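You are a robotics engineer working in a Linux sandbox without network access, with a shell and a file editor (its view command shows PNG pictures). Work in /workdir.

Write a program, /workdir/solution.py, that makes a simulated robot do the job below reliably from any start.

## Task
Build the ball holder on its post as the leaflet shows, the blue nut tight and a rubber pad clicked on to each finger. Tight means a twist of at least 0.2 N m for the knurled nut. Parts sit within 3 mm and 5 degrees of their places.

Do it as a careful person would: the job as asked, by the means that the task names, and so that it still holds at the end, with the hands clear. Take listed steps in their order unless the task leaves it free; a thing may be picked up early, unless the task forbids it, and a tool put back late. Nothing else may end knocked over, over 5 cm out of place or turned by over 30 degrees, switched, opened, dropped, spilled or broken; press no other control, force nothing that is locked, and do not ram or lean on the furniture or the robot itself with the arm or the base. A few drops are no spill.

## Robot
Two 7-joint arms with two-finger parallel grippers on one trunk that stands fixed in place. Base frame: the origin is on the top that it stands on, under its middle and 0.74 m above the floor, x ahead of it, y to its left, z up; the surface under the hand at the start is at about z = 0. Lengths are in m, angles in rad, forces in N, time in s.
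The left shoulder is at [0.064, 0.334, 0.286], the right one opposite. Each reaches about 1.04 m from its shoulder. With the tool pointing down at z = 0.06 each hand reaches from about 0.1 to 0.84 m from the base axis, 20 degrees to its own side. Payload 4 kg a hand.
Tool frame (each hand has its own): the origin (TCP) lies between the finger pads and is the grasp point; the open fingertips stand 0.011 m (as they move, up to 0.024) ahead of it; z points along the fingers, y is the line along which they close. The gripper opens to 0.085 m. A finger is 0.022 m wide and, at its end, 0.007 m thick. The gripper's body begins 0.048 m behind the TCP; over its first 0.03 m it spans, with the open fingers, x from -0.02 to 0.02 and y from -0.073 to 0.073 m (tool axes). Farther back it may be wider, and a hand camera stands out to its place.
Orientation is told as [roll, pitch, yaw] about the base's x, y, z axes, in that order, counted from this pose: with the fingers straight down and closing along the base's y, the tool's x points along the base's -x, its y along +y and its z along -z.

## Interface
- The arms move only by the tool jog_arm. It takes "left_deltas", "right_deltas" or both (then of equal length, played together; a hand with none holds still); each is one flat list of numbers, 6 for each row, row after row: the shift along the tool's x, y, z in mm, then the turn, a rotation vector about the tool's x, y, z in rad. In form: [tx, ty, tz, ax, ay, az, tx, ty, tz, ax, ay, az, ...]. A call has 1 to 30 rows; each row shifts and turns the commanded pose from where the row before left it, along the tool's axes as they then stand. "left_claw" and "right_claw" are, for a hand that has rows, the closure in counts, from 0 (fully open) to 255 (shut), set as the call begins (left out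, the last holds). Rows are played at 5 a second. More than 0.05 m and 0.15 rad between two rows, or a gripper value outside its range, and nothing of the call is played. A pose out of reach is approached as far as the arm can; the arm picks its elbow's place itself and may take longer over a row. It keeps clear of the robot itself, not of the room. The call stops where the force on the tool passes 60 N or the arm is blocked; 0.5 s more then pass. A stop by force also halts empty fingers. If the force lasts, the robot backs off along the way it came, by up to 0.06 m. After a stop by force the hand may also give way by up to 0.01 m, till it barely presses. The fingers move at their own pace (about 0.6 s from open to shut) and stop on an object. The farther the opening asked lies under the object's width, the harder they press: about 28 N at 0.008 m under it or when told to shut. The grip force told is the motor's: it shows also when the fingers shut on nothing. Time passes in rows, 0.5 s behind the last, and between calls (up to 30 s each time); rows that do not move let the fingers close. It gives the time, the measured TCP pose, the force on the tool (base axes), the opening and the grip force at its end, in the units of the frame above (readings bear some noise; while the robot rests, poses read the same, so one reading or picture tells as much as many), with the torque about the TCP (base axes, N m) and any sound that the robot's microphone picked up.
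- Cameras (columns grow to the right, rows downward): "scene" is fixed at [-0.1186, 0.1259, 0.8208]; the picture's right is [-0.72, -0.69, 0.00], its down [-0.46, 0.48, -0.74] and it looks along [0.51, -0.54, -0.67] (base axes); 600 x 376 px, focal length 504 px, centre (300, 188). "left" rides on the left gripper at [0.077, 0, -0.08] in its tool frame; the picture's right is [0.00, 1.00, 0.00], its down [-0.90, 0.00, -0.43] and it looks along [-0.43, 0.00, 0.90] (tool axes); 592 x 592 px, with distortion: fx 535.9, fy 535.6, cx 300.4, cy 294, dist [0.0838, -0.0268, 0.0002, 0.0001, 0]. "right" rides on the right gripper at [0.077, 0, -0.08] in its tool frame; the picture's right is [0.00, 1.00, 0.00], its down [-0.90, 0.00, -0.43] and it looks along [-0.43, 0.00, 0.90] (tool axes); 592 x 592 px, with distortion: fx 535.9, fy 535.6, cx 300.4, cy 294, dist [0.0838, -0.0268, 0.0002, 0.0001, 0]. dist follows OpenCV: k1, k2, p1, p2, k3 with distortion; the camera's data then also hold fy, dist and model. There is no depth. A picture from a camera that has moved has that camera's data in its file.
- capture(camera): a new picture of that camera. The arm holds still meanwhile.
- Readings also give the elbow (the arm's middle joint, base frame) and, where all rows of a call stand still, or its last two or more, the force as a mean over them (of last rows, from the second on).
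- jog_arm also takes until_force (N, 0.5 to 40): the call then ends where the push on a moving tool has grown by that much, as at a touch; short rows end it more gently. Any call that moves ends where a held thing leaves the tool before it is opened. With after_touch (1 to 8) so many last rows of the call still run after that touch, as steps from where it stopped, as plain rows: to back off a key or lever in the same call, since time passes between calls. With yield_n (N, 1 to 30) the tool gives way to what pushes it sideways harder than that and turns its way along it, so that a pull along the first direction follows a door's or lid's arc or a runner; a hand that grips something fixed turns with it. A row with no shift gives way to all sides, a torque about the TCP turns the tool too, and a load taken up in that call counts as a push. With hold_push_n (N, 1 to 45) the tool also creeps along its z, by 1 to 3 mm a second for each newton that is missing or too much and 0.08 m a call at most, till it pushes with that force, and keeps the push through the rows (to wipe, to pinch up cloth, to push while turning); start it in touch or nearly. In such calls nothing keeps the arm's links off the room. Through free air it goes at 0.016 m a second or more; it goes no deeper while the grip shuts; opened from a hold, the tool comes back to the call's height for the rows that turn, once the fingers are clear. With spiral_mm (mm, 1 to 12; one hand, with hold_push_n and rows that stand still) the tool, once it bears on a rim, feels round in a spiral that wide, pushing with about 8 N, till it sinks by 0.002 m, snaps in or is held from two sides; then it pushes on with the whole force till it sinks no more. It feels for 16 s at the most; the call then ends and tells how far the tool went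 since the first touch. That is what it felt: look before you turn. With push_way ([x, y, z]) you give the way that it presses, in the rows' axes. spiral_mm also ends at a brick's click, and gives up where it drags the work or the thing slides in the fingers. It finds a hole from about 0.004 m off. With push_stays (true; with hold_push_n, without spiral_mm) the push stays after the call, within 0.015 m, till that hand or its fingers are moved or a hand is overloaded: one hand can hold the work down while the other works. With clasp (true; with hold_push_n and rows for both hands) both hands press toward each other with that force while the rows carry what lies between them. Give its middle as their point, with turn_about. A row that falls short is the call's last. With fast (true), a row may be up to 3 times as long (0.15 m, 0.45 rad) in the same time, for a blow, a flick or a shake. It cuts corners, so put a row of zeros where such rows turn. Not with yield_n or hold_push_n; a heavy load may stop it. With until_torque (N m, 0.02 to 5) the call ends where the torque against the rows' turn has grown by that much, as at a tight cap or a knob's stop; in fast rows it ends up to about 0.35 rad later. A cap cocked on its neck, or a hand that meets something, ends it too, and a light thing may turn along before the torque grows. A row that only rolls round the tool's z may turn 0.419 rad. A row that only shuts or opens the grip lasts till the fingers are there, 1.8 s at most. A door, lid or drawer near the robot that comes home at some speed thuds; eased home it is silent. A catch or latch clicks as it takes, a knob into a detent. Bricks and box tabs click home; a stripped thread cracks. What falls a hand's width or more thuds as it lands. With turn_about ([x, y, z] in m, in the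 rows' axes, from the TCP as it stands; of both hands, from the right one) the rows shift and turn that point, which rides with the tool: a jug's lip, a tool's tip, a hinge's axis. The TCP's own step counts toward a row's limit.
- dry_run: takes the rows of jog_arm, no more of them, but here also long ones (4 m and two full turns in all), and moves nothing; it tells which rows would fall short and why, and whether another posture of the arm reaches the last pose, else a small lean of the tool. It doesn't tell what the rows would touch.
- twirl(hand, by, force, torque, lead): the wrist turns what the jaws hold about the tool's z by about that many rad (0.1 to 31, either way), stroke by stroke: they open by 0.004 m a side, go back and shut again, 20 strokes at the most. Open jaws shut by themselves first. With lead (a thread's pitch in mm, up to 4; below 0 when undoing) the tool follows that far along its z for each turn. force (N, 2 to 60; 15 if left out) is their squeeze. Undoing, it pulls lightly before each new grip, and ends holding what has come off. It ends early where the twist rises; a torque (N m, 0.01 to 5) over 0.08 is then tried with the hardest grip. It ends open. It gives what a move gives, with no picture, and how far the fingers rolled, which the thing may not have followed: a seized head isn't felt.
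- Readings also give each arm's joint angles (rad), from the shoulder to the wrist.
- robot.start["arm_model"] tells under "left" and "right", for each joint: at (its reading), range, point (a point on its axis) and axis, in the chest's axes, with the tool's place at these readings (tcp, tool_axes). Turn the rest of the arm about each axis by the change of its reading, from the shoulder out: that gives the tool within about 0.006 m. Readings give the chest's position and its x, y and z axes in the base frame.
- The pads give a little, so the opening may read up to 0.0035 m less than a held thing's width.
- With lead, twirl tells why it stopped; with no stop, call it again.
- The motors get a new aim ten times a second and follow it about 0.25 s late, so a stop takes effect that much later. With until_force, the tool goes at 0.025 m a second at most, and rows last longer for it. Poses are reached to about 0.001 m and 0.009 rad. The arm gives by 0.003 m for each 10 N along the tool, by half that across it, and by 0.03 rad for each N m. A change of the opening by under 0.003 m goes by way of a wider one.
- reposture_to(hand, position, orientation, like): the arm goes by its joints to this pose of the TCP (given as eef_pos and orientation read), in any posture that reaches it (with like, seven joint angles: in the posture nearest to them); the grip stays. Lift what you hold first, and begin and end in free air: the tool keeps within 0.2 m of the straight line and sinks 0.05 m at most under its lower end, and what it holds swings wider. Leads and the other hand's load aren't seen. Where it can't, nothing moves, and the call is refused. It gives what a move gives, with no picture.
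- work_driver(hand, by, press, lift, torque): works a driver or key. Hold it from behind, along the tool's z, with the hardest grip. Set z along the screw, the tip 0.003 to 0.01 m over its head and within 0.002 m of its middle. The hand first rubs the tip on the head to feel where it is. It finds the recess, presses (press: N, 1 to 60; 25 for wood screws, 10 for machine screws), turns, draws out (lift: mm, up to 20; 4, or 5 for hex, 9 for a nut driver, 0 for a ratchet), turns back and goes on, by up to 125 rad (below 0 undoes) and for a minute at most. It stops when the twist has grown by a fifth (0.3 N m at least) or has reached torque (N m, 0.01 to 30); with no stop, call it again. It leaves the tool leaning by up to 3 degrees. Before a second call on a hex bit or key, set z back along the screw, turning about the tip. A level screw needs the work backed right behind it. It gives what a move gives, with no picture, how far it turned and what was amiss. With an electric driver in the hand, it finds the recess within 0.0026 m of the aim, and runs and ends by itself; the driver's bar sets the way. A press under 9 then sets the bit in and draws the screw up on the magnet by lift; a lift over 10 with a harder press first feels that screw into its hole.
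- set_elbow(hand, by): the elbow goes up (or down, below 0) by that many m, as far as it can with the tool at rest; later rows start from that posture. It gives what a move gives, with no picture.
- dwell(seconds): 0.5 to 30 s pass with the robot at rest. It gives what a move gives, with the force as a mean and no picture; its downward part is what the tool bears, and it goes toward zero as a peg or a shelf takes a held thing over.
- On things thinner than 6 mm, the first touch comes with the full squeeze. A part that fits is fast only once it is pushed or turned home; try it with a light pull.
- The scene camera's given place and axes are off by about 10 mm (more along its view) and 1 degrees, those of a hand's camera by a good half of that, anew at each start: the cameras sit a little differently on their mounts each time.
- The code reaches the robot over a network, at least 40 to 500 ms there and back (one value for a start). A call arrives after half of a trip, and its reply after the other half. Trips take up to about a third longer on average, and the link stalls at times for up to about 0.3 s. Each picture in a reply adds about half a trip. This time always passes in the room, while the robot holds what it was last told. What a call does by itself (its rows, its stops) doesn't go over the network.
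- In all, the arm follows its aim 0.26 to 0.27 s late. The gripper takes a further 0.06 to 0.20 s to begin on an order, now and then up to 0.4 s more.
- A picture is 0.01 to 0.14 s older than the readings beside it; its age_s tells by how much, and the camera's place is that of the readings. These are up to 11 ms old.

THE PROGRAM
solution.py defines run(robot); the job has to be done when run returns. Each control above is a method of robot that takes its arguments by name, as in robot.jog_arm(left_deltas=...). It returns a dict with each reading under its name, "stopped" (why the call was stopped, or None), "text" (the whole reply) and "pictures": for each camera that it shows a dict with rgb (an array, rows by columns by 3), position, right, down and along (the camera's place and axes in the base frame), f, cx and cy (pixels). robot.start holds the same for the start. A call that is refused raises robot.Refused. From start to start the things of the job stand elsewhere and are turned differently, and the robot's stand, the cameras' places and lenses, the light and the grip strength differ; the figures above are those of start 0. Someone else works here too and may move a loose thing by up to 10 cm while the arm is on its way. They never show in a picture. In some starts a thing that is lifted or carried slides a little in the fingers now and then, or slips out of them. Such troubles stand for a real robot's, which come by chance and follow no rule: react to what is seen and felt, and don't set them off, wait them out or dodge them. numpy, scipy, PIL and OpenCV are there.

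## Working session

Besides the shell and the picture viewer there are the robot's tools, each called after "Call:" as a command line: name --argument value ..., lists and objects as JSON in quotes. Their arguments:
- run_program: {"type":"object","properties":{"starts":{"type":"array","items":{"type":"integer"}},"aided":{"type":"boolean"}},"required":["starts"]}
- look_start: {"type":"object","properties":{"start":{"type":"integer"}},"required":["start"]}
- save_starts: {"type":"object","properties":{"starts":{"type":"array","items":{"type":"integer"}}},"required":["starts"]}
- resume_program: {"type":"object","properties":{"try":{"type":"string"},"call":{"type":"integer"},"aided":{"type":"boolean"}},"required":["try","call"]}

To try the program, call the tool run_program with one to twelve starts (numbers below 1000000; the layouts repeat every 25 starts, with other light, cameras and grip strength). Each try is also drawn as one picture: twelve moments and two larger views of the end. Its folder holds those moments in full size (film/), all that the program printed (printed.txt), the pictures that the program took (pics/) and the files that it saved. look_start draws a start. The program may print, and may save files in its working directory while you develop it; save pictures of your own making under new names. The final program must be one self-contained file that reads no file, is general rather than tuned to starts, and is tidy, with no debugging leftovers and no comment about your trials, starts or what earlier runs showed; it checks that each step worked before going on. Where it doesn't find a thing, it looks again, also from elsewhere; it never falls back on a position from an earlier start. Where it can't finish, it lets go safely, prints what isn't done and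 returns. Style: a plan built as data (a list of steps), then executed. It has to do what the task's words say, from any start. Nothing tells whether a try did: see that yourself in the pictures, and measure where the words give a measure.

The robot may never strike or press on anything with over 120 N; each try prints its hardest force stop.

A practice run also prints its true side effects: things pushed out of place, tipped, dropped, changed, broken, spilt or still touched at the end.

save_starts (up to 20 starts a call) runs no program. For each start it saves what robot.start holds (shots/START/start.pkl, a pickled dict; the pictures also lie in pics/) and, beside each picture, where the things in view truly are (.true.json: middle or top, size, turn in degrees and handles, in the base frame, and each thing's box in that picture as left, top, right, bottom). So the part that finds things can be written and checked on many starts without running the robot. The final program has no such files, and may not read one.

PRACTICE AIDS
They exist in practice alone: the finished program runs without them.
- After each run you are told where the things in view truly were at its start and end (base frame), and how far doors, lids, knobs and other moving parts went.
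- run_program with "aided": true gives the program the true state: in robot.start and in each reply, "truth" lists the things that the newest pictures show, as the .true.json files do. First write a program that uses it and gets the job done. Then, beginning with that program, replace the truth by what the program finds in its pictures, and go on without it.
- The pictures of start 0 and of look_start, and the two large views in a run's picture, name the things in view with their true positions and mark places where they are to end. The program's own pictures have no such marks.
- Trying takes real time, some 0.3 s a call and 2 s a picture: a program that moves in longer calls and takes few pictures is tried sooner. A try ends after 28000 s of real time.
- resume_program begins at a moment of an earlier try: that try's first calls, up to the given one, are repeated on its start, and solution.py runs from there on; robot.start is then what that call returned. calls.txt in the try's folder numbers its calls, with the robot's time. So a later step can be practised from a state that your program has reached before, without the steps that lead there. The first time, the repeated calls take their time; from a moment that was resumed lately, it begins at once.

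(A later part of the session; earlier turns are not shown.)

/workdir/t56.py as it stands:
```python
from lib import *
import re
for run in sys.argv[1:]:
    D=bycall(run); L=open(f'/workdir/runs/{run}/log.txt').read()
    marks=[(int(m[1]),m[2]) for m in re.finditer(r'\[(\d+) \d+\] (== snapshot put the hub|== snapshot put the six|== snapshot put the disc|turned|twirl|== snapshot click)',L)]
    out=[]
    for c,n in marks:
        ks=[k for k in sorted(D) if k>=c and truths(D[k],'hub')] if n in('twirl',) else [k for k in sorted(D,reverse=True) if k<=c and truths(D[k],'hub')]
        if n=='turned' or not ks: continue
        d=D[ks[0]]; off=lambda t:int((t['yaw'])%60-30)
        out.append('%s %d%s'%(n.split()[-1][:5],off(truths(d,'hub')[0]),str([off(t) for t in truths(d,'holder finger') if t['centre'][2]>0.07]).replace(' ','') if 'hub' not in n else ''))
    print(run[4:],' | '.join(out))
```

View /workdir/view/a.png

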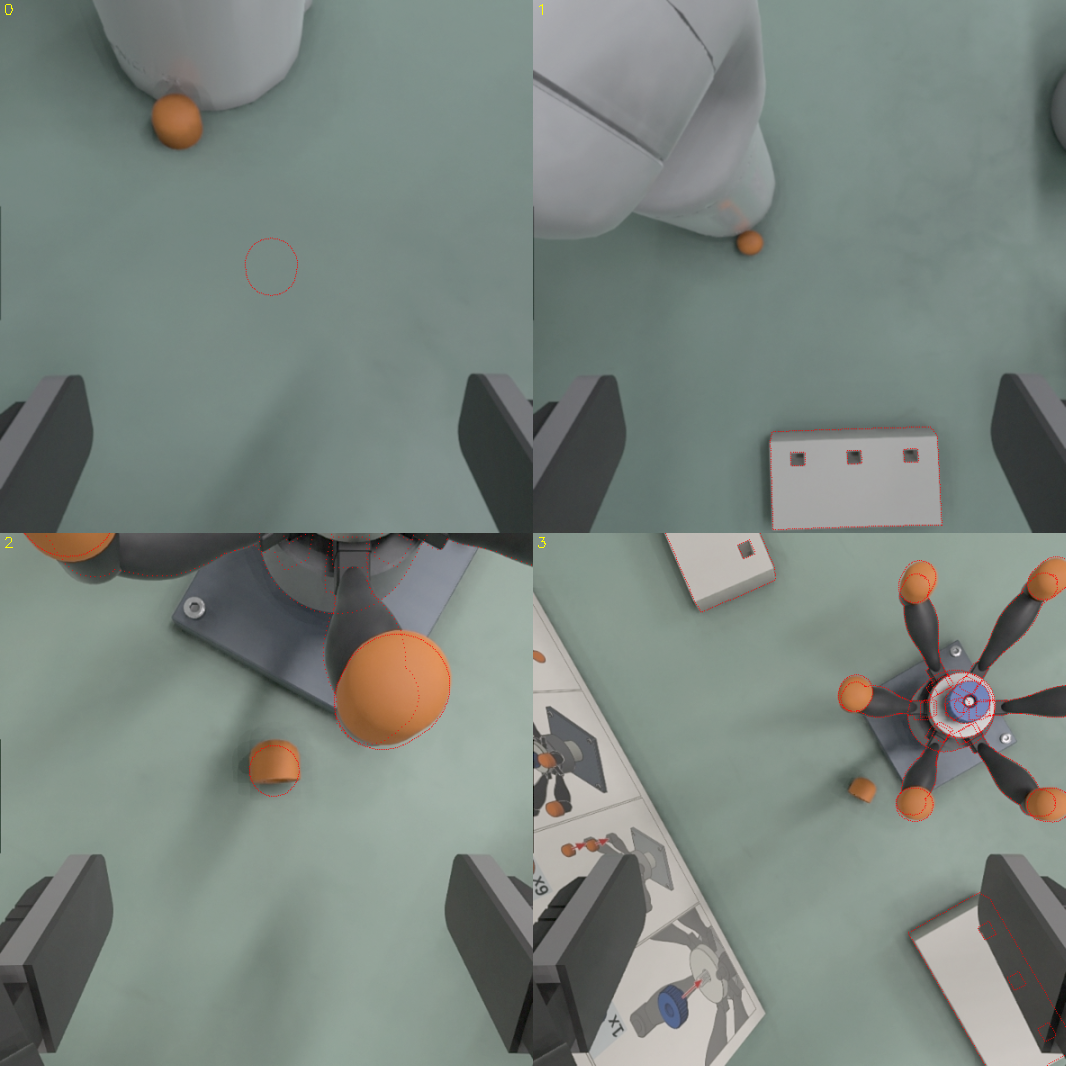

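```bash
cd /workdir && sed -n 140,374p src/f_cell.py
```

```text
def leaflet_in(views, post):
    """The leaflet's pose: where its white border and the bench beside it show best."""
    def rim(out):
        foot = np.c_[np.full(17, -max(out, 0)), np.linspace(-200, 200, 17), np.zeros(17)]
        sides = np.c_[np.zeros(16), np.repeat([-210 - out, 210 + out], 8), np.tile(np.linspace(10, 150, 8), 2)]
        return np.vstack([foot + max(-out, 0) * LEAFLET_FACE[:3, 2], carry(LEAFLET_FACE, sides)])

    points, signs = np.vstack([rim(-7), rim(10)]), np.repeat([1, -1], 33)
    charts = [cv2.blur(view.likeness(LEAFLET) + 1, (7, 7)) * (view.skyline() < 0) for view in views]
    best = shift(*(at(post.pose) + [250, 0, 0]))
    for dx, dy, dyaw in ((80, 180, 0.35), (10, 20, 0.05)):
        x, y, yaw = grid(np.linspace(-dx, dx, 17), np.linspace(-dy, dy, 25), np.linspace(-dyaw, dyaw, 15))
        poses = best @ shift(x, y, 0) @ rz(yaw)
        scores = sum(sample(chart, view.project(carry(poses, points))) @ signs for chart, view in zip(charts, views))
        best = poses[scores.argmax()]
    return best if scores.max() > 25 else None


def bore_darkness(view, kind, pose):
    """How much darker than its rim a round part's bore is; 0 if none faces the camera."""
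    for piece in (kind.pieces[number] for number in shown_pieces(kind, at(inv(pose) @ view.pose))):
        if piece.role == HOLE:
            rings = piece.points * np.array([[[0.5, 0.5, 1]], [[1.4, 1.4, 1]]])
            inner, outer = sample(view.tone, view.project(carry(pose, rings)))[..., 2].mean(1)
            return outer - inner
    return 0.0


def tumbled_match(view, skyline, kind, guesses, slop):
    """Fit a small round part. It lies as it was last known to, else upright, unless it is plainly seen not to."""
    def merit(m):
        return m.support + 0.5 * min(bore_darkness(view, kind, m.pose), 0.6)

    floor = guesses[0][2, 3] - grounded(kind, guesses[0])[2, 3]
    lies = shift(*Thing(kind, guesses[0]).middle[:2], floor) @ kind.rests
    usual = best_match(view, skyline, kind, guesses if len(guesses) == 1 else lies[:1], FLAT, slop)
    toward_eye = at(view.pose) - at(usual.pose)
    if usual.seen < 0.9 or toward_eye[2] < 0.8 * norm(toward_eye):
        return usual
    others = [match(view, skyline, kind, lie, FLAT, slop=slop) for lie in lies[:2 if usual.support > 0.9 else None]]
    other = best_match(view, skyline, kind, [max(others, key=merit).pose], FLAT, 2)
    log("lie", kind.name, tilt_of(usual.pose), usual.support, merit(usual), tilt_of(other.pose), other.support, merit(other)) if merit(other) > merit(usual) - 0.05 and abs(tilt_of(usual.pose) - tilt_of(other.pose)) > 0.1 else None
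    return other if other.support > 0.7 and merit(other) > merit(usual) + 0.1 else usual


def loose_match(cell, view, skyline, kind, guesses, slop):
    """Fit a part that lies about. A finger may lie any way up, with its belly on the bench or propped up."""
    if kind in (NUT, PAD):
        return tumbled_match(view, skyline, kind, guesses, slop)
    if kind is not FINGER:
        return best_match(view, skyline, kind, guesses, FLAT, slop)
    props = [solid for thing in cell.loose(STAND) + [cell.post] for solid in thing.solids]
    if len(guesses) == 1:
        guesses = guesses[0] @ SPINDLE @ rz(np.array([0, -20, 20]) * DEG) @ inv(SPINDLE)
    if clearance(carry_balls(guesses[0], balls_of(FINGER)), props) < 4:
        propped = best_match(view, skyline, kind, guesses, (5, 5, 3, 0.15, 0.15, 0.15), slop)
        if at(propped.pose @ BELLY)[2] > BELLY_RADIUS:
            return propped
    rays = at(view.pose) - at(guesses @ BELLY)
    guesses = shift(*(rays.T * (BELLY_RADIUS - at(guesses @ BELLY)[:, 2]) / rays[:, 2])) @ guesses
    return best_match(view, skyline, kind, guesses, (5, 5, 0, 0.15, 0.15, 0.15), slop)


def sightings(cell, view, kind, known, span):
    """How the known parts of a kind show in a view, and all such parts around its middle, best first."""
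    def is_plain(m):
        return m.support > (LEAST_SUPPORT if kind is not FINGER and tilt_of(m.pose) > 0.5 else 0.88)

    skyline = view.skyline(cell.others(*known))
    centre = at(view.pose) - view.pose[:3, 2] * view.pose[2, 3] / min(view.pose[2, 2], -0.5)
    found = [loose_match(cell, view, skyline, kind, thing.pose[None], 3) for thing in known]
    for guesses in spot(view, np.where(skyline > 25, skyline, 0), kind, centre, span):
        middle = Thing(kind, guesses[0]).middle
        if not any(is_plain(m) and norm(Thing(kind, m.pose).middle - middle) < 12 for m in found):
            ray = at(view.pose) - middle
            floor = sample(skyline, view.project(middle[None])[None])[0, 0].clip(0, STAND_HEIGHT) * (kind is not STAND)
            found.append(loose_match(cell, view, skyline, kind, shift(*(ray * floor / ray[2])) @ guesses, 4))
    return found[:len(known)], sorted(found, key=lambda m: -m.support * min(m.seen + 0.2, 1))


def notice(cell, view, span=300):
    """Bring what is known about the loose parts up to date with a view."""
    for kind in (KINDS[name] for name in WANTED):
        known = [t for t in cell.loose(kind) if view.holds(view.project(t.middle[None]), -20).all()
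                 and all(t is not hand.load for hand in cell.hands)]
        checks, found = sightings(cell, view, kind, known, span)
        gone = [t for t, m in zip(known, checks) if m.seen > 0.75 and m.support < LEAST_SUPPORT]
        taken = []
        for m in found:
            middle, distance = Thing(kind, m.pose).middle, apart(view.pose, m.pose) / max(m.seen, 0.01)
            if m.support < LEAST_SUPPORT or m.seen < 0.55 or any(norm(middle - other) < 19 for other in taken):
                continue
            taken.append(middle)
            same = [t for t in cell.loose(kind) if norm(t.middle - middle) < 19]
            if not same and is_on_bench(cell, middle, gone):
                same = sorted(gone, key=lambda t: norm(t.middle - middle)) or [Thing(kind, m.pose)]
                cell.things = cell.others(same[0]) + same[:1]
                log("new", kind.name, middle, m.support, m.seen, len(gone))
            if same and (same[0] in gone or distance < 1.2 * same[0].seen_from):
                same[0].pose, same[0].seen_from = m.pose, distance
                gone = [t for t in gone if t is not same[0]]
        cell.things = cell.others(*gone)
        if gone:  # dev
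            log("gone", kind.name, [t.middle for t in gone])


def is_on_bench(cell, middle, ignore):
    """Whether a sighting lies on this station's bench, and not inside something else."""
    return clearance(np.r_[middle, 0][None], cell.solids(ignore)) > 0 and abs(middle[1] - cell.post.pose[1, 3]) < 540


def missing(cell):
    counts = Counter(thing.kind.name for thing in cell.things)
    return [name for name, count in WANTED.items() if counts[name] < count]


def bench_views(cell, places, distance, lean=0.0):
    """Views of places, given from the post; places that cannot be looked at are left out."""
    for x, y in at(cell.post.pose)[:2] + np.array(places):
        with suppress(Setback):
            yield look_at(cell.workers, (max(x, 130), y, 0), distance, lean)[1]


def search(cell, places, distance, lean=0.0):
    """Look at one place after another as long as a part is missing."""
    for place in places:
        for view in bench_views(cell, [place], distance, lean) if missing(cell) else ():
            notice(cell, view)


def survey(cell):
    """Look the bench over for the leaflet and the parts, and again from elsewhere for any that is missing."""
    views = list(bench_views(cell, OVERVIEW, 450))
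    leaflet = None if cell.fitted(LEAFLET) else leaflet_in(views, cell.post)
    if leaflet is not None:
        cell.things.append(Thing(LEAFLET, leaflet, True))
    for view in views:
        notice(cell, view)
    search(cell, SECOND_LOOKS, 380, 0.25)
    log("survey", Counter(thing.kind.name for thing in cell.things))


def open_seats(cell, kind):
    """The places on the holder, as far as it is built, that still wait for a part of a kind."""
    if kind is FINGER:
        seats = [socket for hub in cell.fitted(HUB) for socket in hub.pose @ SOCKETS]
    elif kind is PAD:
        seats = [shift(*at(finger.pose @ PEG)) for finger in cell.fitted(FINGER)]
    else:
        seats = [levelled(cell.post.pose, SEAT_HEIGHTS[kind.name]) @ rz(PI / 6)] if kind.name in SEAT_HEIGHTS else []
    taken = [thing.pose for thing in cell.things if thing.kind is kind]
    return np.reshape([seat for seat in seats if all(apart(seat, pose) > 15 for pose in taken)], (-1, 4, 4))


def seated_match(cell, view, thing):
    above = [other for other in cell.others(thing) if other.kind is not POST and other.middle[2] > thing.middle[2] - 5]
    return match(view, view.skyline(above), thing.kind, thing.pose, SEAT_PLAY[thing.kind.name], thing.pose)


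def look_at_holder(cell):
    return look_at(cell.workers, at(raised(cell.post.pose, 90)), 230)[1]


def search_holder(cell):
    """See whether a missing part has come to sit in its seat; a pad there counts as loose, as no click was heard."""
    seats = [(KINDS[name], seat) for name in missing(cell) for seat in open_seats(cell, KINDS[name])]
    view = look_at_holder(cell) if seats else None
    for kind, seat in seats:
        fits = [seated_match(cell, view, Thing(kind, raised(seat, height))) for height in (0, 4, 8)]
        found = max(fits, key=lambda m: m.support)
        log("seat", kind.name, found.support, found.seen, at(found.pose) - at(seat))
        if found.support > 0.55 and found.seen > 0.35:
            cell.things.append(Thing(kind, found.pose if kind is PAD else fits[0].pose, kind is not PAD))


def cover(view, chart, poses):
    """For each pose of a finger, how much higher a chart stands just inside its outline than just outside."""
    sections = poses[:, None] @ FINGER_SECTIONS
    across = np.cross(sections[..., :3, 2], at(sections) - at(view.pose))
    across /= norm(across)[..., None] + 1e-9
    return sum(weight * sample(chart, view.project(at(sections) + side * radii[:, None] * across)).mean(1)
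               for side in (-1, 1) for weight, radii in ((1, FINGER_RADII / 2), (-0.7, FINGER_RADII + 3)))


def stray_guess(views, charts, solids, middle, lot):
    """Draw poses of a finger ever closer round the likeliest ones, from middle on; returns the best."""
    bellies = shift(*middle)[None]
    for scatter in np.geomspace(1, 0.03, 10):
        x, y, z, a, b, c = lot.normal(0, scatter, (6, 2000)) * np.array([[25], [25], [25], [1.5], [1.5], [6]])
        bellies = shift(x, y, z) @ np.resize(bellies, (2000, 4, 4)) @ rx(a) @ ry(b) @ rz(c)
        poses = bellies @ inv(BELLY)
        overlap = np.minimum(clearance(carry_balls(poses, np.c_[at(FINGER_SECTIONS), FINGER_RADII - 2]), solids), 0)
        scores = sum(cover(view, chart, poses) for view, chart in zip(views, charts)) + 0.2 * overlap
        bellies = bellies[np.argsort(-scores)[:50]]
    return bellies[0] @ inv(BELLY)


def stray_match(cell, views):
    """Fit a finger that lies anyhow on or against the holder."""
    fingers = [thing for thing in cell.things if thing.kind is FINGER]
    charts = [cv2.blur(view.likeness(FINGER) * (view.skyline(fingers) < 0), (5, 5)) for view in views]
    skylines = [view.skyline(cell.things) for view in views]
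    solids, lot, fits = cell.solids() + [BENCH_TOP], np.random.default_rng(), []
    for middle in carry(cell.post.pose, np.vstack([ring(55, 20, 6), ring(45, 70, 6)])):
        belly = stray_guess(views, charts, solids, middle, lot) @ BELLY
        sights = [(view, skyline, FINGER, lambda step, eye=inv(view.pose): eye @ belly @ nudge(step) @ inv(BELLY))
                  for view, skyline in zip(views, skylines)]
        step, support, seen = fit_outlines(sights, (4, 4, 4, 0.1, 0.1, 0.3), (8, 8, 6, 4, 3, 2.5, 2.5))
        fits.append(Match(belly @ nudge(step) @ inv(BELLY), support, seen))
    log("strays", sorted([(round(m.support, 2), round(m.seen, 2)) for m in fits])[::-1][:5])
    return max(fits, key=lambda m: m.support * min(m.seen + 0.4, 1))


def search_astray(cell):
    """Look at the holder from three sides for a missing finger that has fallen on it."""
    if FINGER.name in missing(cell):
        target = at(raised(cell.post.pose, 45))
        found = stray_match(cell, [look_at(cell.workers, target, 280, aside=aside)[1] for aside in (0, 80, -80)])
        log("stray", found.support, found.seen, at(found.pose @ BELLY), err(Thing(FINGER, found.pose)))
        if found.support > 0.55 and found.seen > 0.35:
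            cell.things.append(Thing(FINGER, found.pose, seen_from=0))


def confirm(hand, thing):
    """See that a part sits where it was built in, if need be from elsewhere; returns how it sits."""
    cell, view = hand.cell, hand.look()
    for lean in (0.25, 0.5, None):
        found = seated_match(cell, view, thing)
        log("confirm", thing.kind.name, found.support, found.seen, step_of(inv(thing.pose) @ found.pose) * [1, 1, 1, 57, 57, 57], err(Thing(thing.kind, found.pose)))
        if found.support > 0.4 and found.seen > 0.35:
            return found.pose
        if lean:
            _, view = look_at(cell.workers, thing.middle, 200, lean)
    cell.things.remove(thing)
    raise Setback(f"the {thing.kind.name} does not sit in its place")
```

```bash
cd /workdir && cat L.sh; for r in 033_start100 033_start101 033_start105; do echo == $r; grep -n "twirl" runs/$r/trace.txt | cut -c1-520; done; grep -n "^\[\?52[0-8]" runs/033_start100/trace.txt | cut -c1-330; python t56.py runs/033_start* 2>&1 | tail -50 | cut -c1-200
```

```text
#!/bin/bash
# L.sh run from to log|trace [width]
awk -v a=$2 -v b=$3 '{n=substr($1,2)+0} n>=a&&n<=b' /workdir/runs/$1/${4:-log}.txt | grep -v snapshot | sed 's/ [a-z]* joints allow[^|]*\]//; s/left_deltas\|right_deltas/d/; s/holder finger/fing/; s/the force on the tool changed.*/FORCE/; s/  */ /g' | cut -c1-${5:-200}
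== 033_start100
505:[505 1023.1] twirl {'by': 20, 'torque': 0.32, 'lead': 1.25} -> [ 314.8 -480.4  106.7] w42.1 F[-0.05, 0.16, -0.06] M[-0.01, 0.0, -0.02] fingers rolled: 17.279 | strokes: 6
513:[513 1096.0] twirl {'by': 20, 'torque': 0.32, 'lead': 1.25} -> [ 314.6 -480.3  104.6] w42.0 F[0.01, -0.12, 0.21] M[0.0, 0.0, -0.01] fingers rolled: 13.788 | strokes: 5
524:[524 1153.7] twirl {'by': 20, 'torque': 0.32, 'lead': 1.25} -> [ 314.9 -480.   102.9] w41.6 F[0.16, -0.07, -0.04] M[0.03, 0.0, 0.0] fingers rolled: 6.021 | strokes: 4 | stopped: the twist at the wrist rose to the torque asked for
== 033_start101
394:[394 964.7] twirl {'by': 20, 'torque': 0.32, 'lead': 1.25} -> [314.7  20.1 108.6] w41.7 F[-0.31, -0.14, -0.01] M[0.04, -0.01, -0.03] fingers rolled: 16.232 | strokes: 6
402:[402 1050.4] twirl {'by': 20, 'torque': 0.32, 'lead': 1.25} -> [315.1  19.9 106. ] w41.5 F[-0.18, 0.09, 0.08] M[0.0, 0.01, 0.01] fingers rolled: 16.232 | strokes: 6
412:[412 1104.7] twirl {'by': 20, 'torque': 0.32, 'lead': 1.25} -> [315.   20.1 103.1] w42.0 F[0.15, 0.02, 0.11] M[-0.01, 0.01, 0.02] fingers rolled: 4.712 | strokes: 4 | stopped: the twist at the wrist rose to the torque asked for
== 033_start105
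456:[456 1056.9] twirl {'by': 20, 'torque': 0.32, 'lead': 1.25} -> [314.9  19.6 107.5] w41.1 F[-0.13, -0.09, 0.09] M[0.01, -0.06, 0.0] fingers rolled: 13.788 | strokes: 5
464:[464 1130.0] twirl {'by': 20, 'torque': 0.32, 'lead': 1.25} -> [314.2  20.2 105. ] w41.2 F[-0.03, 0.08, 0.33] M[0.04, -0.01, 0.05] fingers rolled: 13.614 | strokes: 5
472:[472 1205.3] twirl {'by': 20, 'torque': 0.32, 'lead': 1.25} -> [314.9  20.3 103.5] w41.4 F[0.14, -0.12, 0.0] M[0.02, 0.02, 0.01] fingers rolled: 9.338 | strokes: 6 | stopped: the twist at the wrist rose to the torque asked for
520:[520 1108.0] jog_arm {'right_deltas': [0.15, -0.09, -0.54, -0.0, -0.0, -0.0, 2], 'until_force': 5.0} -> [ 313.9 -479.8  104. ] w39.5 F[-0.8, 0.1, -0.5] M[-0.03, 0.01, 0.0] right joints allow a turn about the tool's z of: [1.571, -6.283]
521:[521 1109.3] jog_arm {'right_deltas': [0.0, 0.0, 0.0, 0.0, 0.0, 0.0, 1], 'right_claw': 255} -> [ 314.3 -479.6  104. ] w27.8 F[0.3, 0.4, 0.15] M[0.05, -0.04, 0.03] right joints allow a turn about the tool's z of: [1.571, -6.283]
522:[522 1111.6] jog_arm {'right_deltas': [0.0, 0.0, 0.0, 0.0, 0.0, 0.2, 8], 'until_torque': 0.25} -> [ 314.4 -479.4  103.9] w27.8 F[0.3, 0.2, -0.3] M[0.01, -0.01, 0.0] right joints allow a turn about the tool's z of: [1.222, -6.283]
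523:[523 1112.7] jog_arm {'right_deltas': [0.0, 0.0, 0.0, 0.0, 0.0, 0.0, 1], 'right_claw': 138} -> [ 314.4 -479.5  103.9] w38.9 F[0.45, 0.16, -0.25] M[0.01, 0.03, 0.0] right joints allow a turn about the tool's z of: [1.222, -6.283]
524:[524 1153.7] twirl {'by': 20, 'torque': 0.32, 'lead': 1.25} -> [ 314.9 -480.   102.9] w41.6 F[0.16, -0.07, -0.04] M[0.03, 0.0, 0.0] fingers rolled: 6.021 | strokes: 4 | stopped: the twist at the wrist rose to the torque asked for
525:[525 1154.8] jog_arm {'right_deltas': [0.0, 0.0, 0.0, 0.0, 0.0, 0.0, 1], 'right_claw': 255} -> [ 315. -480.  103.] w27.4 F[0.05, 0.17, 0.31] M[0.03, 0.02, 0.0] right joints allow a turn about the tool's z of: [1.92, -6.283]
526:[526 1157.9] jog_arm {'right_deltas': [0.0, 0.0, 0.0, 0.0, 0.0, 0.2, 8], 'until_torque': 0.25} -> [ 315.3 -480.1  103. ] w27.9 F[0.1, -0.2, 0.5] M[-0.07, 0.0, 0.16] right joints allow a turn about the tool's z of: [1.745, -6.283]
527:[527 1159.5] jog_arm {'right_deltas': [0.0, 0.0, 0.0, 0.0, 0.0, 0.0, 1], 'right_claw': 138} -> [ 314.7 -480.8  102.9] w39.2 F[0.03, -0.12, -0.14] M[0.03, -0.02, -0.01] right joints allow a turn about the tool's z of: [1.745, -6.283]
528:[528 1162.0] jog_arm {'right_deltas': [-0.0, 0.0, -40.0, 0.0, 0.0, -0.0, 3], 'until_force': 5.0} -> [ 315.  -479.9  142.9] w39.2 F[-1.1, 0.2, 0.9] M[-0.02, -0.02, -0.03] right joints allow a turn about the tool's z of: [1.745, -6.283]
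Traceback (most recent call last):
  File "/workdir/t56.py", line 4, in <module>
    D=bycall(run); L=open(f'/workdir/runs/{run}/log.txt').read()
  File "/workdir/lib.py", line 68, in bycall
    def bycall(run): return {d['call']:d for d in load_views(run)}
                                                  ~~~~~~~~~~^^^^^
  File "/workdir/lib.py", line 27, in load_views
    with open(f'/workdir/runs/{run}/views.pkl','rb') as f:
         ~~~~^^^^^^^^^^^^^^^^^^^^^^^^^^^^^^^^^^^^^^^
FileNotFoundError: [Errno 2] No such file or directory: '/workdir/runs/runs/033_start100/views.pkl'
```

```bash
cd /workdir && python t56.py $(ls runs | grep 033_start) 2>&1 | tail -50 | cut -c1-200; grep -h "^\[\(41[234]\|49[123]\|47[234]\|5\(29\|3[01]\)\) " runs/033_start101/trace.txt runs/033_start105/trace.txt | grep "twirl\|until_torque\|claw': 255" | cut -c1-250; grep -h "twirl" runs/032_start1{05,21}/trace.txt | cut -c1-220;  sed -n 275,300p runs/033_start105/log.txt | cut -c1-200
```

```text
start100 hub 0 | six -1[-1,-1,-1,-1,-1,-1] | disc -1[-1,-1,-1,-1,-1,-1] | twirl -1[-1,-1,-1,-1,-1,-1] | twirl -1[-1,-1,-1,-1,-1,-1] | twirl -1[-1,-1,-1,-1,-1,-1] | click -1[0,0,-1,0,-1,0]
start101 hub 0 | six 0[0,0,0,0,0,0] | disc 0[0,0,0,0,0,0] | twirl 0[0,0,0,0,0,0] | twirl 0[0,0,0,0,0,0] | twirl 0[0,0,0,0,0,0] | click 0[-1,0,0,1,0,0]
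start103 hub 0 | six 0[0,0,0,0,0,0] | disc 0[0,0,0,0,0,0] | twirl 0[0,0,0,0,0,0] | twirl 0[0,0,0,0,0,0] | twirl 0[0,0,0,0,0,0]
start105 hub 0 | six -2[-2,-2,-2,-2,-2,-2] | disc -2[-2,-2,-2,-2,-2,-2] | twirl -2[-2,-2,-2,-2,-2,-2] | twirl -2[-2,-2,-2,-2,-2,-2] | twirl -2[-2,-2,-2,-2,-2,-2] | click -3[-2,-2,-3,-2,-1,-2]
start121 hub 0 | six 0[0,0,0,0,0,0] | disc 1[1,1,1,1,1,1] | twirl 1[1,1,1,1,1,1] | twirl 1[1,1,1,1,1,1] | twirl 1[1,1,1,1,1,1]
start130 hub 0 | six 0[0,0,0,0,0,0] | disc 0[0,0,0,0,0,0] | twirl 0[0,0,0,0,0,0] | twirl 0[0,0,0,0,0,0] | twirl 0[0,0,0,0,0,0] | click 0[0,0,-1,-1,0,-1]
start131 hub 0 | six 0[0,0,0,0,0,0] | disc 0[0,0,0,0,0,0] | twirl 0[0,0,0,0,0,0] | twirl 0[0,0,0,0,0,0] | twirl 0[0,0,0,0,-1,-1] | click 0[-1,0,0,0,0,0]
start39 hub 0 | six -2[-2,-2,-2,-2,-2,-2] | disc -2[-2,-2,-2,-2,-2,-2] | twirl -2[-2,-2,-2,-2,-2,-2] | twirl -2[-2,-2,-2,-2,-2,-2] | twirl -2[-2,-2,-2,-2,-2,-2] | twirl -2[-3,-3,-2,-3,-3,-2] | click -
[412 1104.7] twirl {'by': 20, 'torque': 0.32, 'lead': 1.25} -> [315.   20.1 103.1] w42.0 F[0.15, 0.02, 0.11] M[-0.01, 0.01, 0.02] fingers rolled: 4.712 | strokes: 4 | stopped: the twist at the wrist rose to the torque asked for
[413 1106.0] jog_arm {'left_deltas': [0.0, 0.0, 0.0, 0.0, 0.0, 0.0, 1], 'left_claw': 255} -> [315.   20.1 103.1] w27.2 F[0.49, -0.28, 0.3] M[-0.02, 0.0, 0.04] left joints allow a turn about the tool's z of: [2.793, -5.411]
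[414 1107.2] jog_arm {'left_deltas': [0.0, 0.0, 0.0, 0.0, 0.0, 0.2, 8], 'until_torque': 0.25} -> [315.   20.1 103.1] w27.2 F[0.6, -0.7, -1.7] M[0.09, 0.03, -0.04] left joints allow a turn about the tool's z of: [2.793, -5.411] | stopped in row 3 (lef
[472 1205.3] twirl {'by': 20, 'torque': 0.32, 'lead': 1.25} -> [314.9  20.3 103.5] w41.4 F[0.14, -0.12, 0.0] M[0.02, 0.02, 0.01] fingers rolled: 9.338 | strokes: 6 | stopped: the twist at the wrist rose to the torque asked for
[473 1207.2] jog_arm {'right_deltas': [0.0, 0.0, 0.0, 0.0, 0.0, 0.0, 1], 'right_claw': 255} -> [314.8  20.3 103.6] w27.3 F[0.11, 0.0, 0.18] M[0.04, 0.0, -0.02] right joints allow a turn about the tool's z of: [1.92, -6.283]
[474 1208.4] jog_arm {'right_deltas': [0.0, 0.0, 0.0, 0.0, 0.0, 0.2, 8], 'until_torque': 0.25} -> [314.8  20.2 103.6] w27.3 F[0.0, 0.0, 1.1] M[-0.02, 0.02, -0.02] right joints allow a turn about the tool's z of: [1.92, -6.283] | stopped in row 3 (rig
[493 1234.0] jog_arm {'right_deltas': [0.0, 0.0, 0.0, 0.0, 0.0, 0.0, 1], 'right_claw': 255} -> [254.9 168.9  25.2] w21.0 F[0.07, -0.09, -0.04] M[0.0, 0.04, 0.0] right joints allow a turn about the tool's z of: [1.222, -6.283]
[471 1087.1] twirl {'by': 20, 'torque': 0.35, 'lead': 1.25} -> [315.   19.8 108.5] w41.8 F[0.12, -0.08, 0.13] M[-0.01, 0.02, 0.0] fingers rolled: 16.406 | strokes: 6
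[479 1160.4] twirl {'by': 20, 'torque': 0.35, 'lead': 1.25} -> [315.6  19.9 104.9] w41.9 F[-0.18, 0.07, -0.02] M[-0.02, 0.02, -0.01] fingers rolled: 13.614 | strokes: 5
[488 1236.1] twirl {'by': 20, 'torque': 0.35, 'lead': 1.25} -> [315.5  18.9 102.5] w41.6 F[-0.23, -0.1, -0.05] M[0.0, -0.01, 0.02] fingers rolled: 8.343 | strokes: 6
[494 1306.8] twirl {'by': 20, 'torque': 0.35, 'lead': 1.25} -> [315.   20.  105.4] w41.7 F[-0.03, -0.25, 0.11] M[0.03, -0.03, -0.04] fingers rolled: 6.231 | strokes: 8
[503 1384.1] twirl {'by': 20, 'torque': 0.35, 'lead': 1.25} -> [313.6  20.2 103.4] w42.0 F[-0.16, 0.1, 0.43] M[0.0, 0.02, 0.04] fingers rolled: 4.032 | strokes: 8
[512 1470.4] twirl {'by': 20, 'torque': 0.35, 'lead': 1.25} -> [314.4  20.7 104.6] w41.7 F[-0.01, 0.16, -0.11] M[0.03, 0.0, 0.02] fingers rolled: 8.535 | strokes: 7
[519 1542.9] twirl {'by': 20, 'torque': 0.35, 'lead': 1.25} -> [314.5  19.7 105.8] w42.0 F[-0.18, 0.09, 0.17] M[-0.01, -0.03, -0.02] fingers rolled: 8.395 | strokes: 7
[528 1597.1] twirl {'by': 20, 'torque': 0.35, 'lead': 1.25} -> [314.8  20.1 103. ] w41.5 F[-0.09, 0.07, 0.2] M[-0.01, -0.02, 0.02] fingers rolled: 2.426 | strokes: 4 | stopped: the twist at the wrist rose to the torque a
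[537 1642.1] twirl {'by': 20, 'torque': 0.35, 'lead': 1.25} -> [315.2  19.9 100.9] w41.2 F[-0.49, 0.01, 0.11] M[-0.03, -0.02, -0.02] fingers rolled: 5.149 | strokes: 4 | stopped: the twist at the wrist rose to the torque
[473 949.5] twirl {'by': 20, 'torque': 0.35, 'lead': 1.25} -> [214.8  20.3 108.4] w41.5 F[0.04, -0.07, 0.21] M[0.01, 0.01, 0.0] fingers rolled: 13.963 | strokes: 5
[481 1033.1] twirl {'by': 20, 'torque': 0.35, 'lead': 1.25} -> [214.8  19.8 104. ] w41.5 F[0.02, 0.26, 0.1] M[0.01, 0.0, 0.0] fingers rolled: 16.406 | strokes: 6
[488 1083.9] twirl {'by': 20, 'torque': 0.35, 'lead': 1.25} -> [215.   19.8 104. ] w41.7 F[-0.12, -0.06, 0.25] M[0.02, 0.01, -0.02] fingers rolled: 6.283 | strokes: 4 | stopped: it turns too hard, or the strokes slip, at
[496 1165.7] twirl {'by': 20, 'torque': 0.35, 'lead': 1.25} -> [214.9  19.8 106.5] w42.0 F[0.0, -0.21, -0.07] M[0.0, 0.01, 0.03] fingers rolled: 13.265 | strokes: 5
[504 1247.8] twirl {'by': 20, 'torque': 0.35, 'lead': 1.25} -> [215.1  19.9 105.2] w41.7 F[-0.14, -0.06, 0.12] M[0.01, -0.04, -0.01] fingers rolled: 8.465 | strokes: 6
[511 1331.1] twirl {'by': 20, 'torque': 0.35, 'lead': 1.25} -> [215.3  19.  107.4] w41.6 F[-0.18, 0.28, -0.01] M[0.0, -0.01, 0.0] fingers rolled: 14.312 | strokes: 6
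[519 1403.9] twirl {'by': 20, 'torque': 0.35, 'lead': 1.25} -> [215.   19.7 106.7] w42.0 F[0.24, 0.07, 0.34] M[-0.05, 0.01, 0.0] fingers rolled: 10.14 | strokes: 5
[527 1491.6] twirl {'by': 20, 'torque': 0.35, 'lead': 1.25} -> [215.7  20.  106.2] w42.8 F[0.09, 0.26, 0.25] M[0.02, -0.03, 0.0] fingers rolled: 11.292 | strokes: 6
[536 1577.4] twirl {'by': 20, 'torque': 0.35, 'lead': 1.25} -> [215.   19.8 105.1] w42.0 F[-0.22, 0.04, 0.1] M[0.02, -0.04, -0.02] fingers rolled: 8.238 | strokes: 9 | stopped: the twist at the wrist rose to the torque a
[615 1455] touch -3.77
[616 1459] seat -0.82 False
[617 1462] again -9.82 False
[618 1465] again -15.42 False
[618 1465] SETBACK click a pad on to each finger Setback('the pad does not click on')
[622 1474] carry 41 0.25 [ 1.17  0.78 -0.33  1.59  0.32  0.83 -1.1 ]
[624 1475] hold rubber pad (0.07, 0.18, 0.12) 0.63 [ 0.  0. -0. -0.  0. -0.] E[  1.    0.9 -12.3   0.  -26.9]
[626 1482] relay rubber pad [165.57 169.47   3.  ] -2.00
[633 1491] take rubber pad right [160.96 167.01   5.  ] 197.11 [-0.09 -0.07  0.    0.    0.    0.01] -0.80 11 E[-0.   0.  -0.3  0.   0. ]
[637 1498] grasp rubber pad 20.80 [0.4 0.3 0.2]
[640 1501] hold rubber pad (0.93, 0.95) 0.64 [ 0. -0.  0. -0. -0. -0.] E[ 0.1  0.4  0.1  0.  -1. ]
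[642 1506] carry 1 2.06 [ 1.01  0.31 -0.02  1.98  0.    0.86 -0.77]
[644 1507] hold rubber pad (0.95, 0.95) 0.65 [-0.  0.  0.  0.  0.  0.] E[ 0.2  0.1 -0.2  0.  -0.9]
[644 1507] peg 0.83 1.00 [-0.36 -0.1  -0.26  0.17  0.09 -2.15] E[1.3 0.5 1.5 0.7 1.2]
[647 1515] touch -3.89
[648 1518] seat -2.14 False
[649 1522] again -9.84 False
[650 1525] again -19.44 False
[650 1525] SETBACK click a pad on to each finger Setback('the pad does not click on')
[654 1535] carry 33 0.21 [ 1.17  0.77 -0.31  1.59  0.3   0.82 -1.08]
[656 1536] hold rubber pad (0.07, 0.24, 0.62) 0.69 [ -5.71  -0.06  -2.33  -0.1  -48.32  -0.21] E[ -6.2  -2.9  -9.3   0.  -11.5]
[658 1544] relay rubber pad [163.27 170.17   6.31] 1.37
[666 1556] take rubber pad right [162.09 168.56   5.  ] 197.09 [-0.08 -0.57  0.    0.    0.   -0.03] 3.96 6 E[ 0.1 -0.4 -0.3  0.   0. ]
[670 1565] grasp rubber pad 21.20 [1.2 0.4 0.7]
[673 1568] hold rubber pad (0.86, 0.92) 0.69 [-0.  0.  0. -0.  0. -0.] E[-0.1 -0.5 -0.8  0.  -4. ]
[675 1572] carry 0 2.10 [ 1.04  0.31  0.01  1.98 -0.    0.85 -2.6 ]
```

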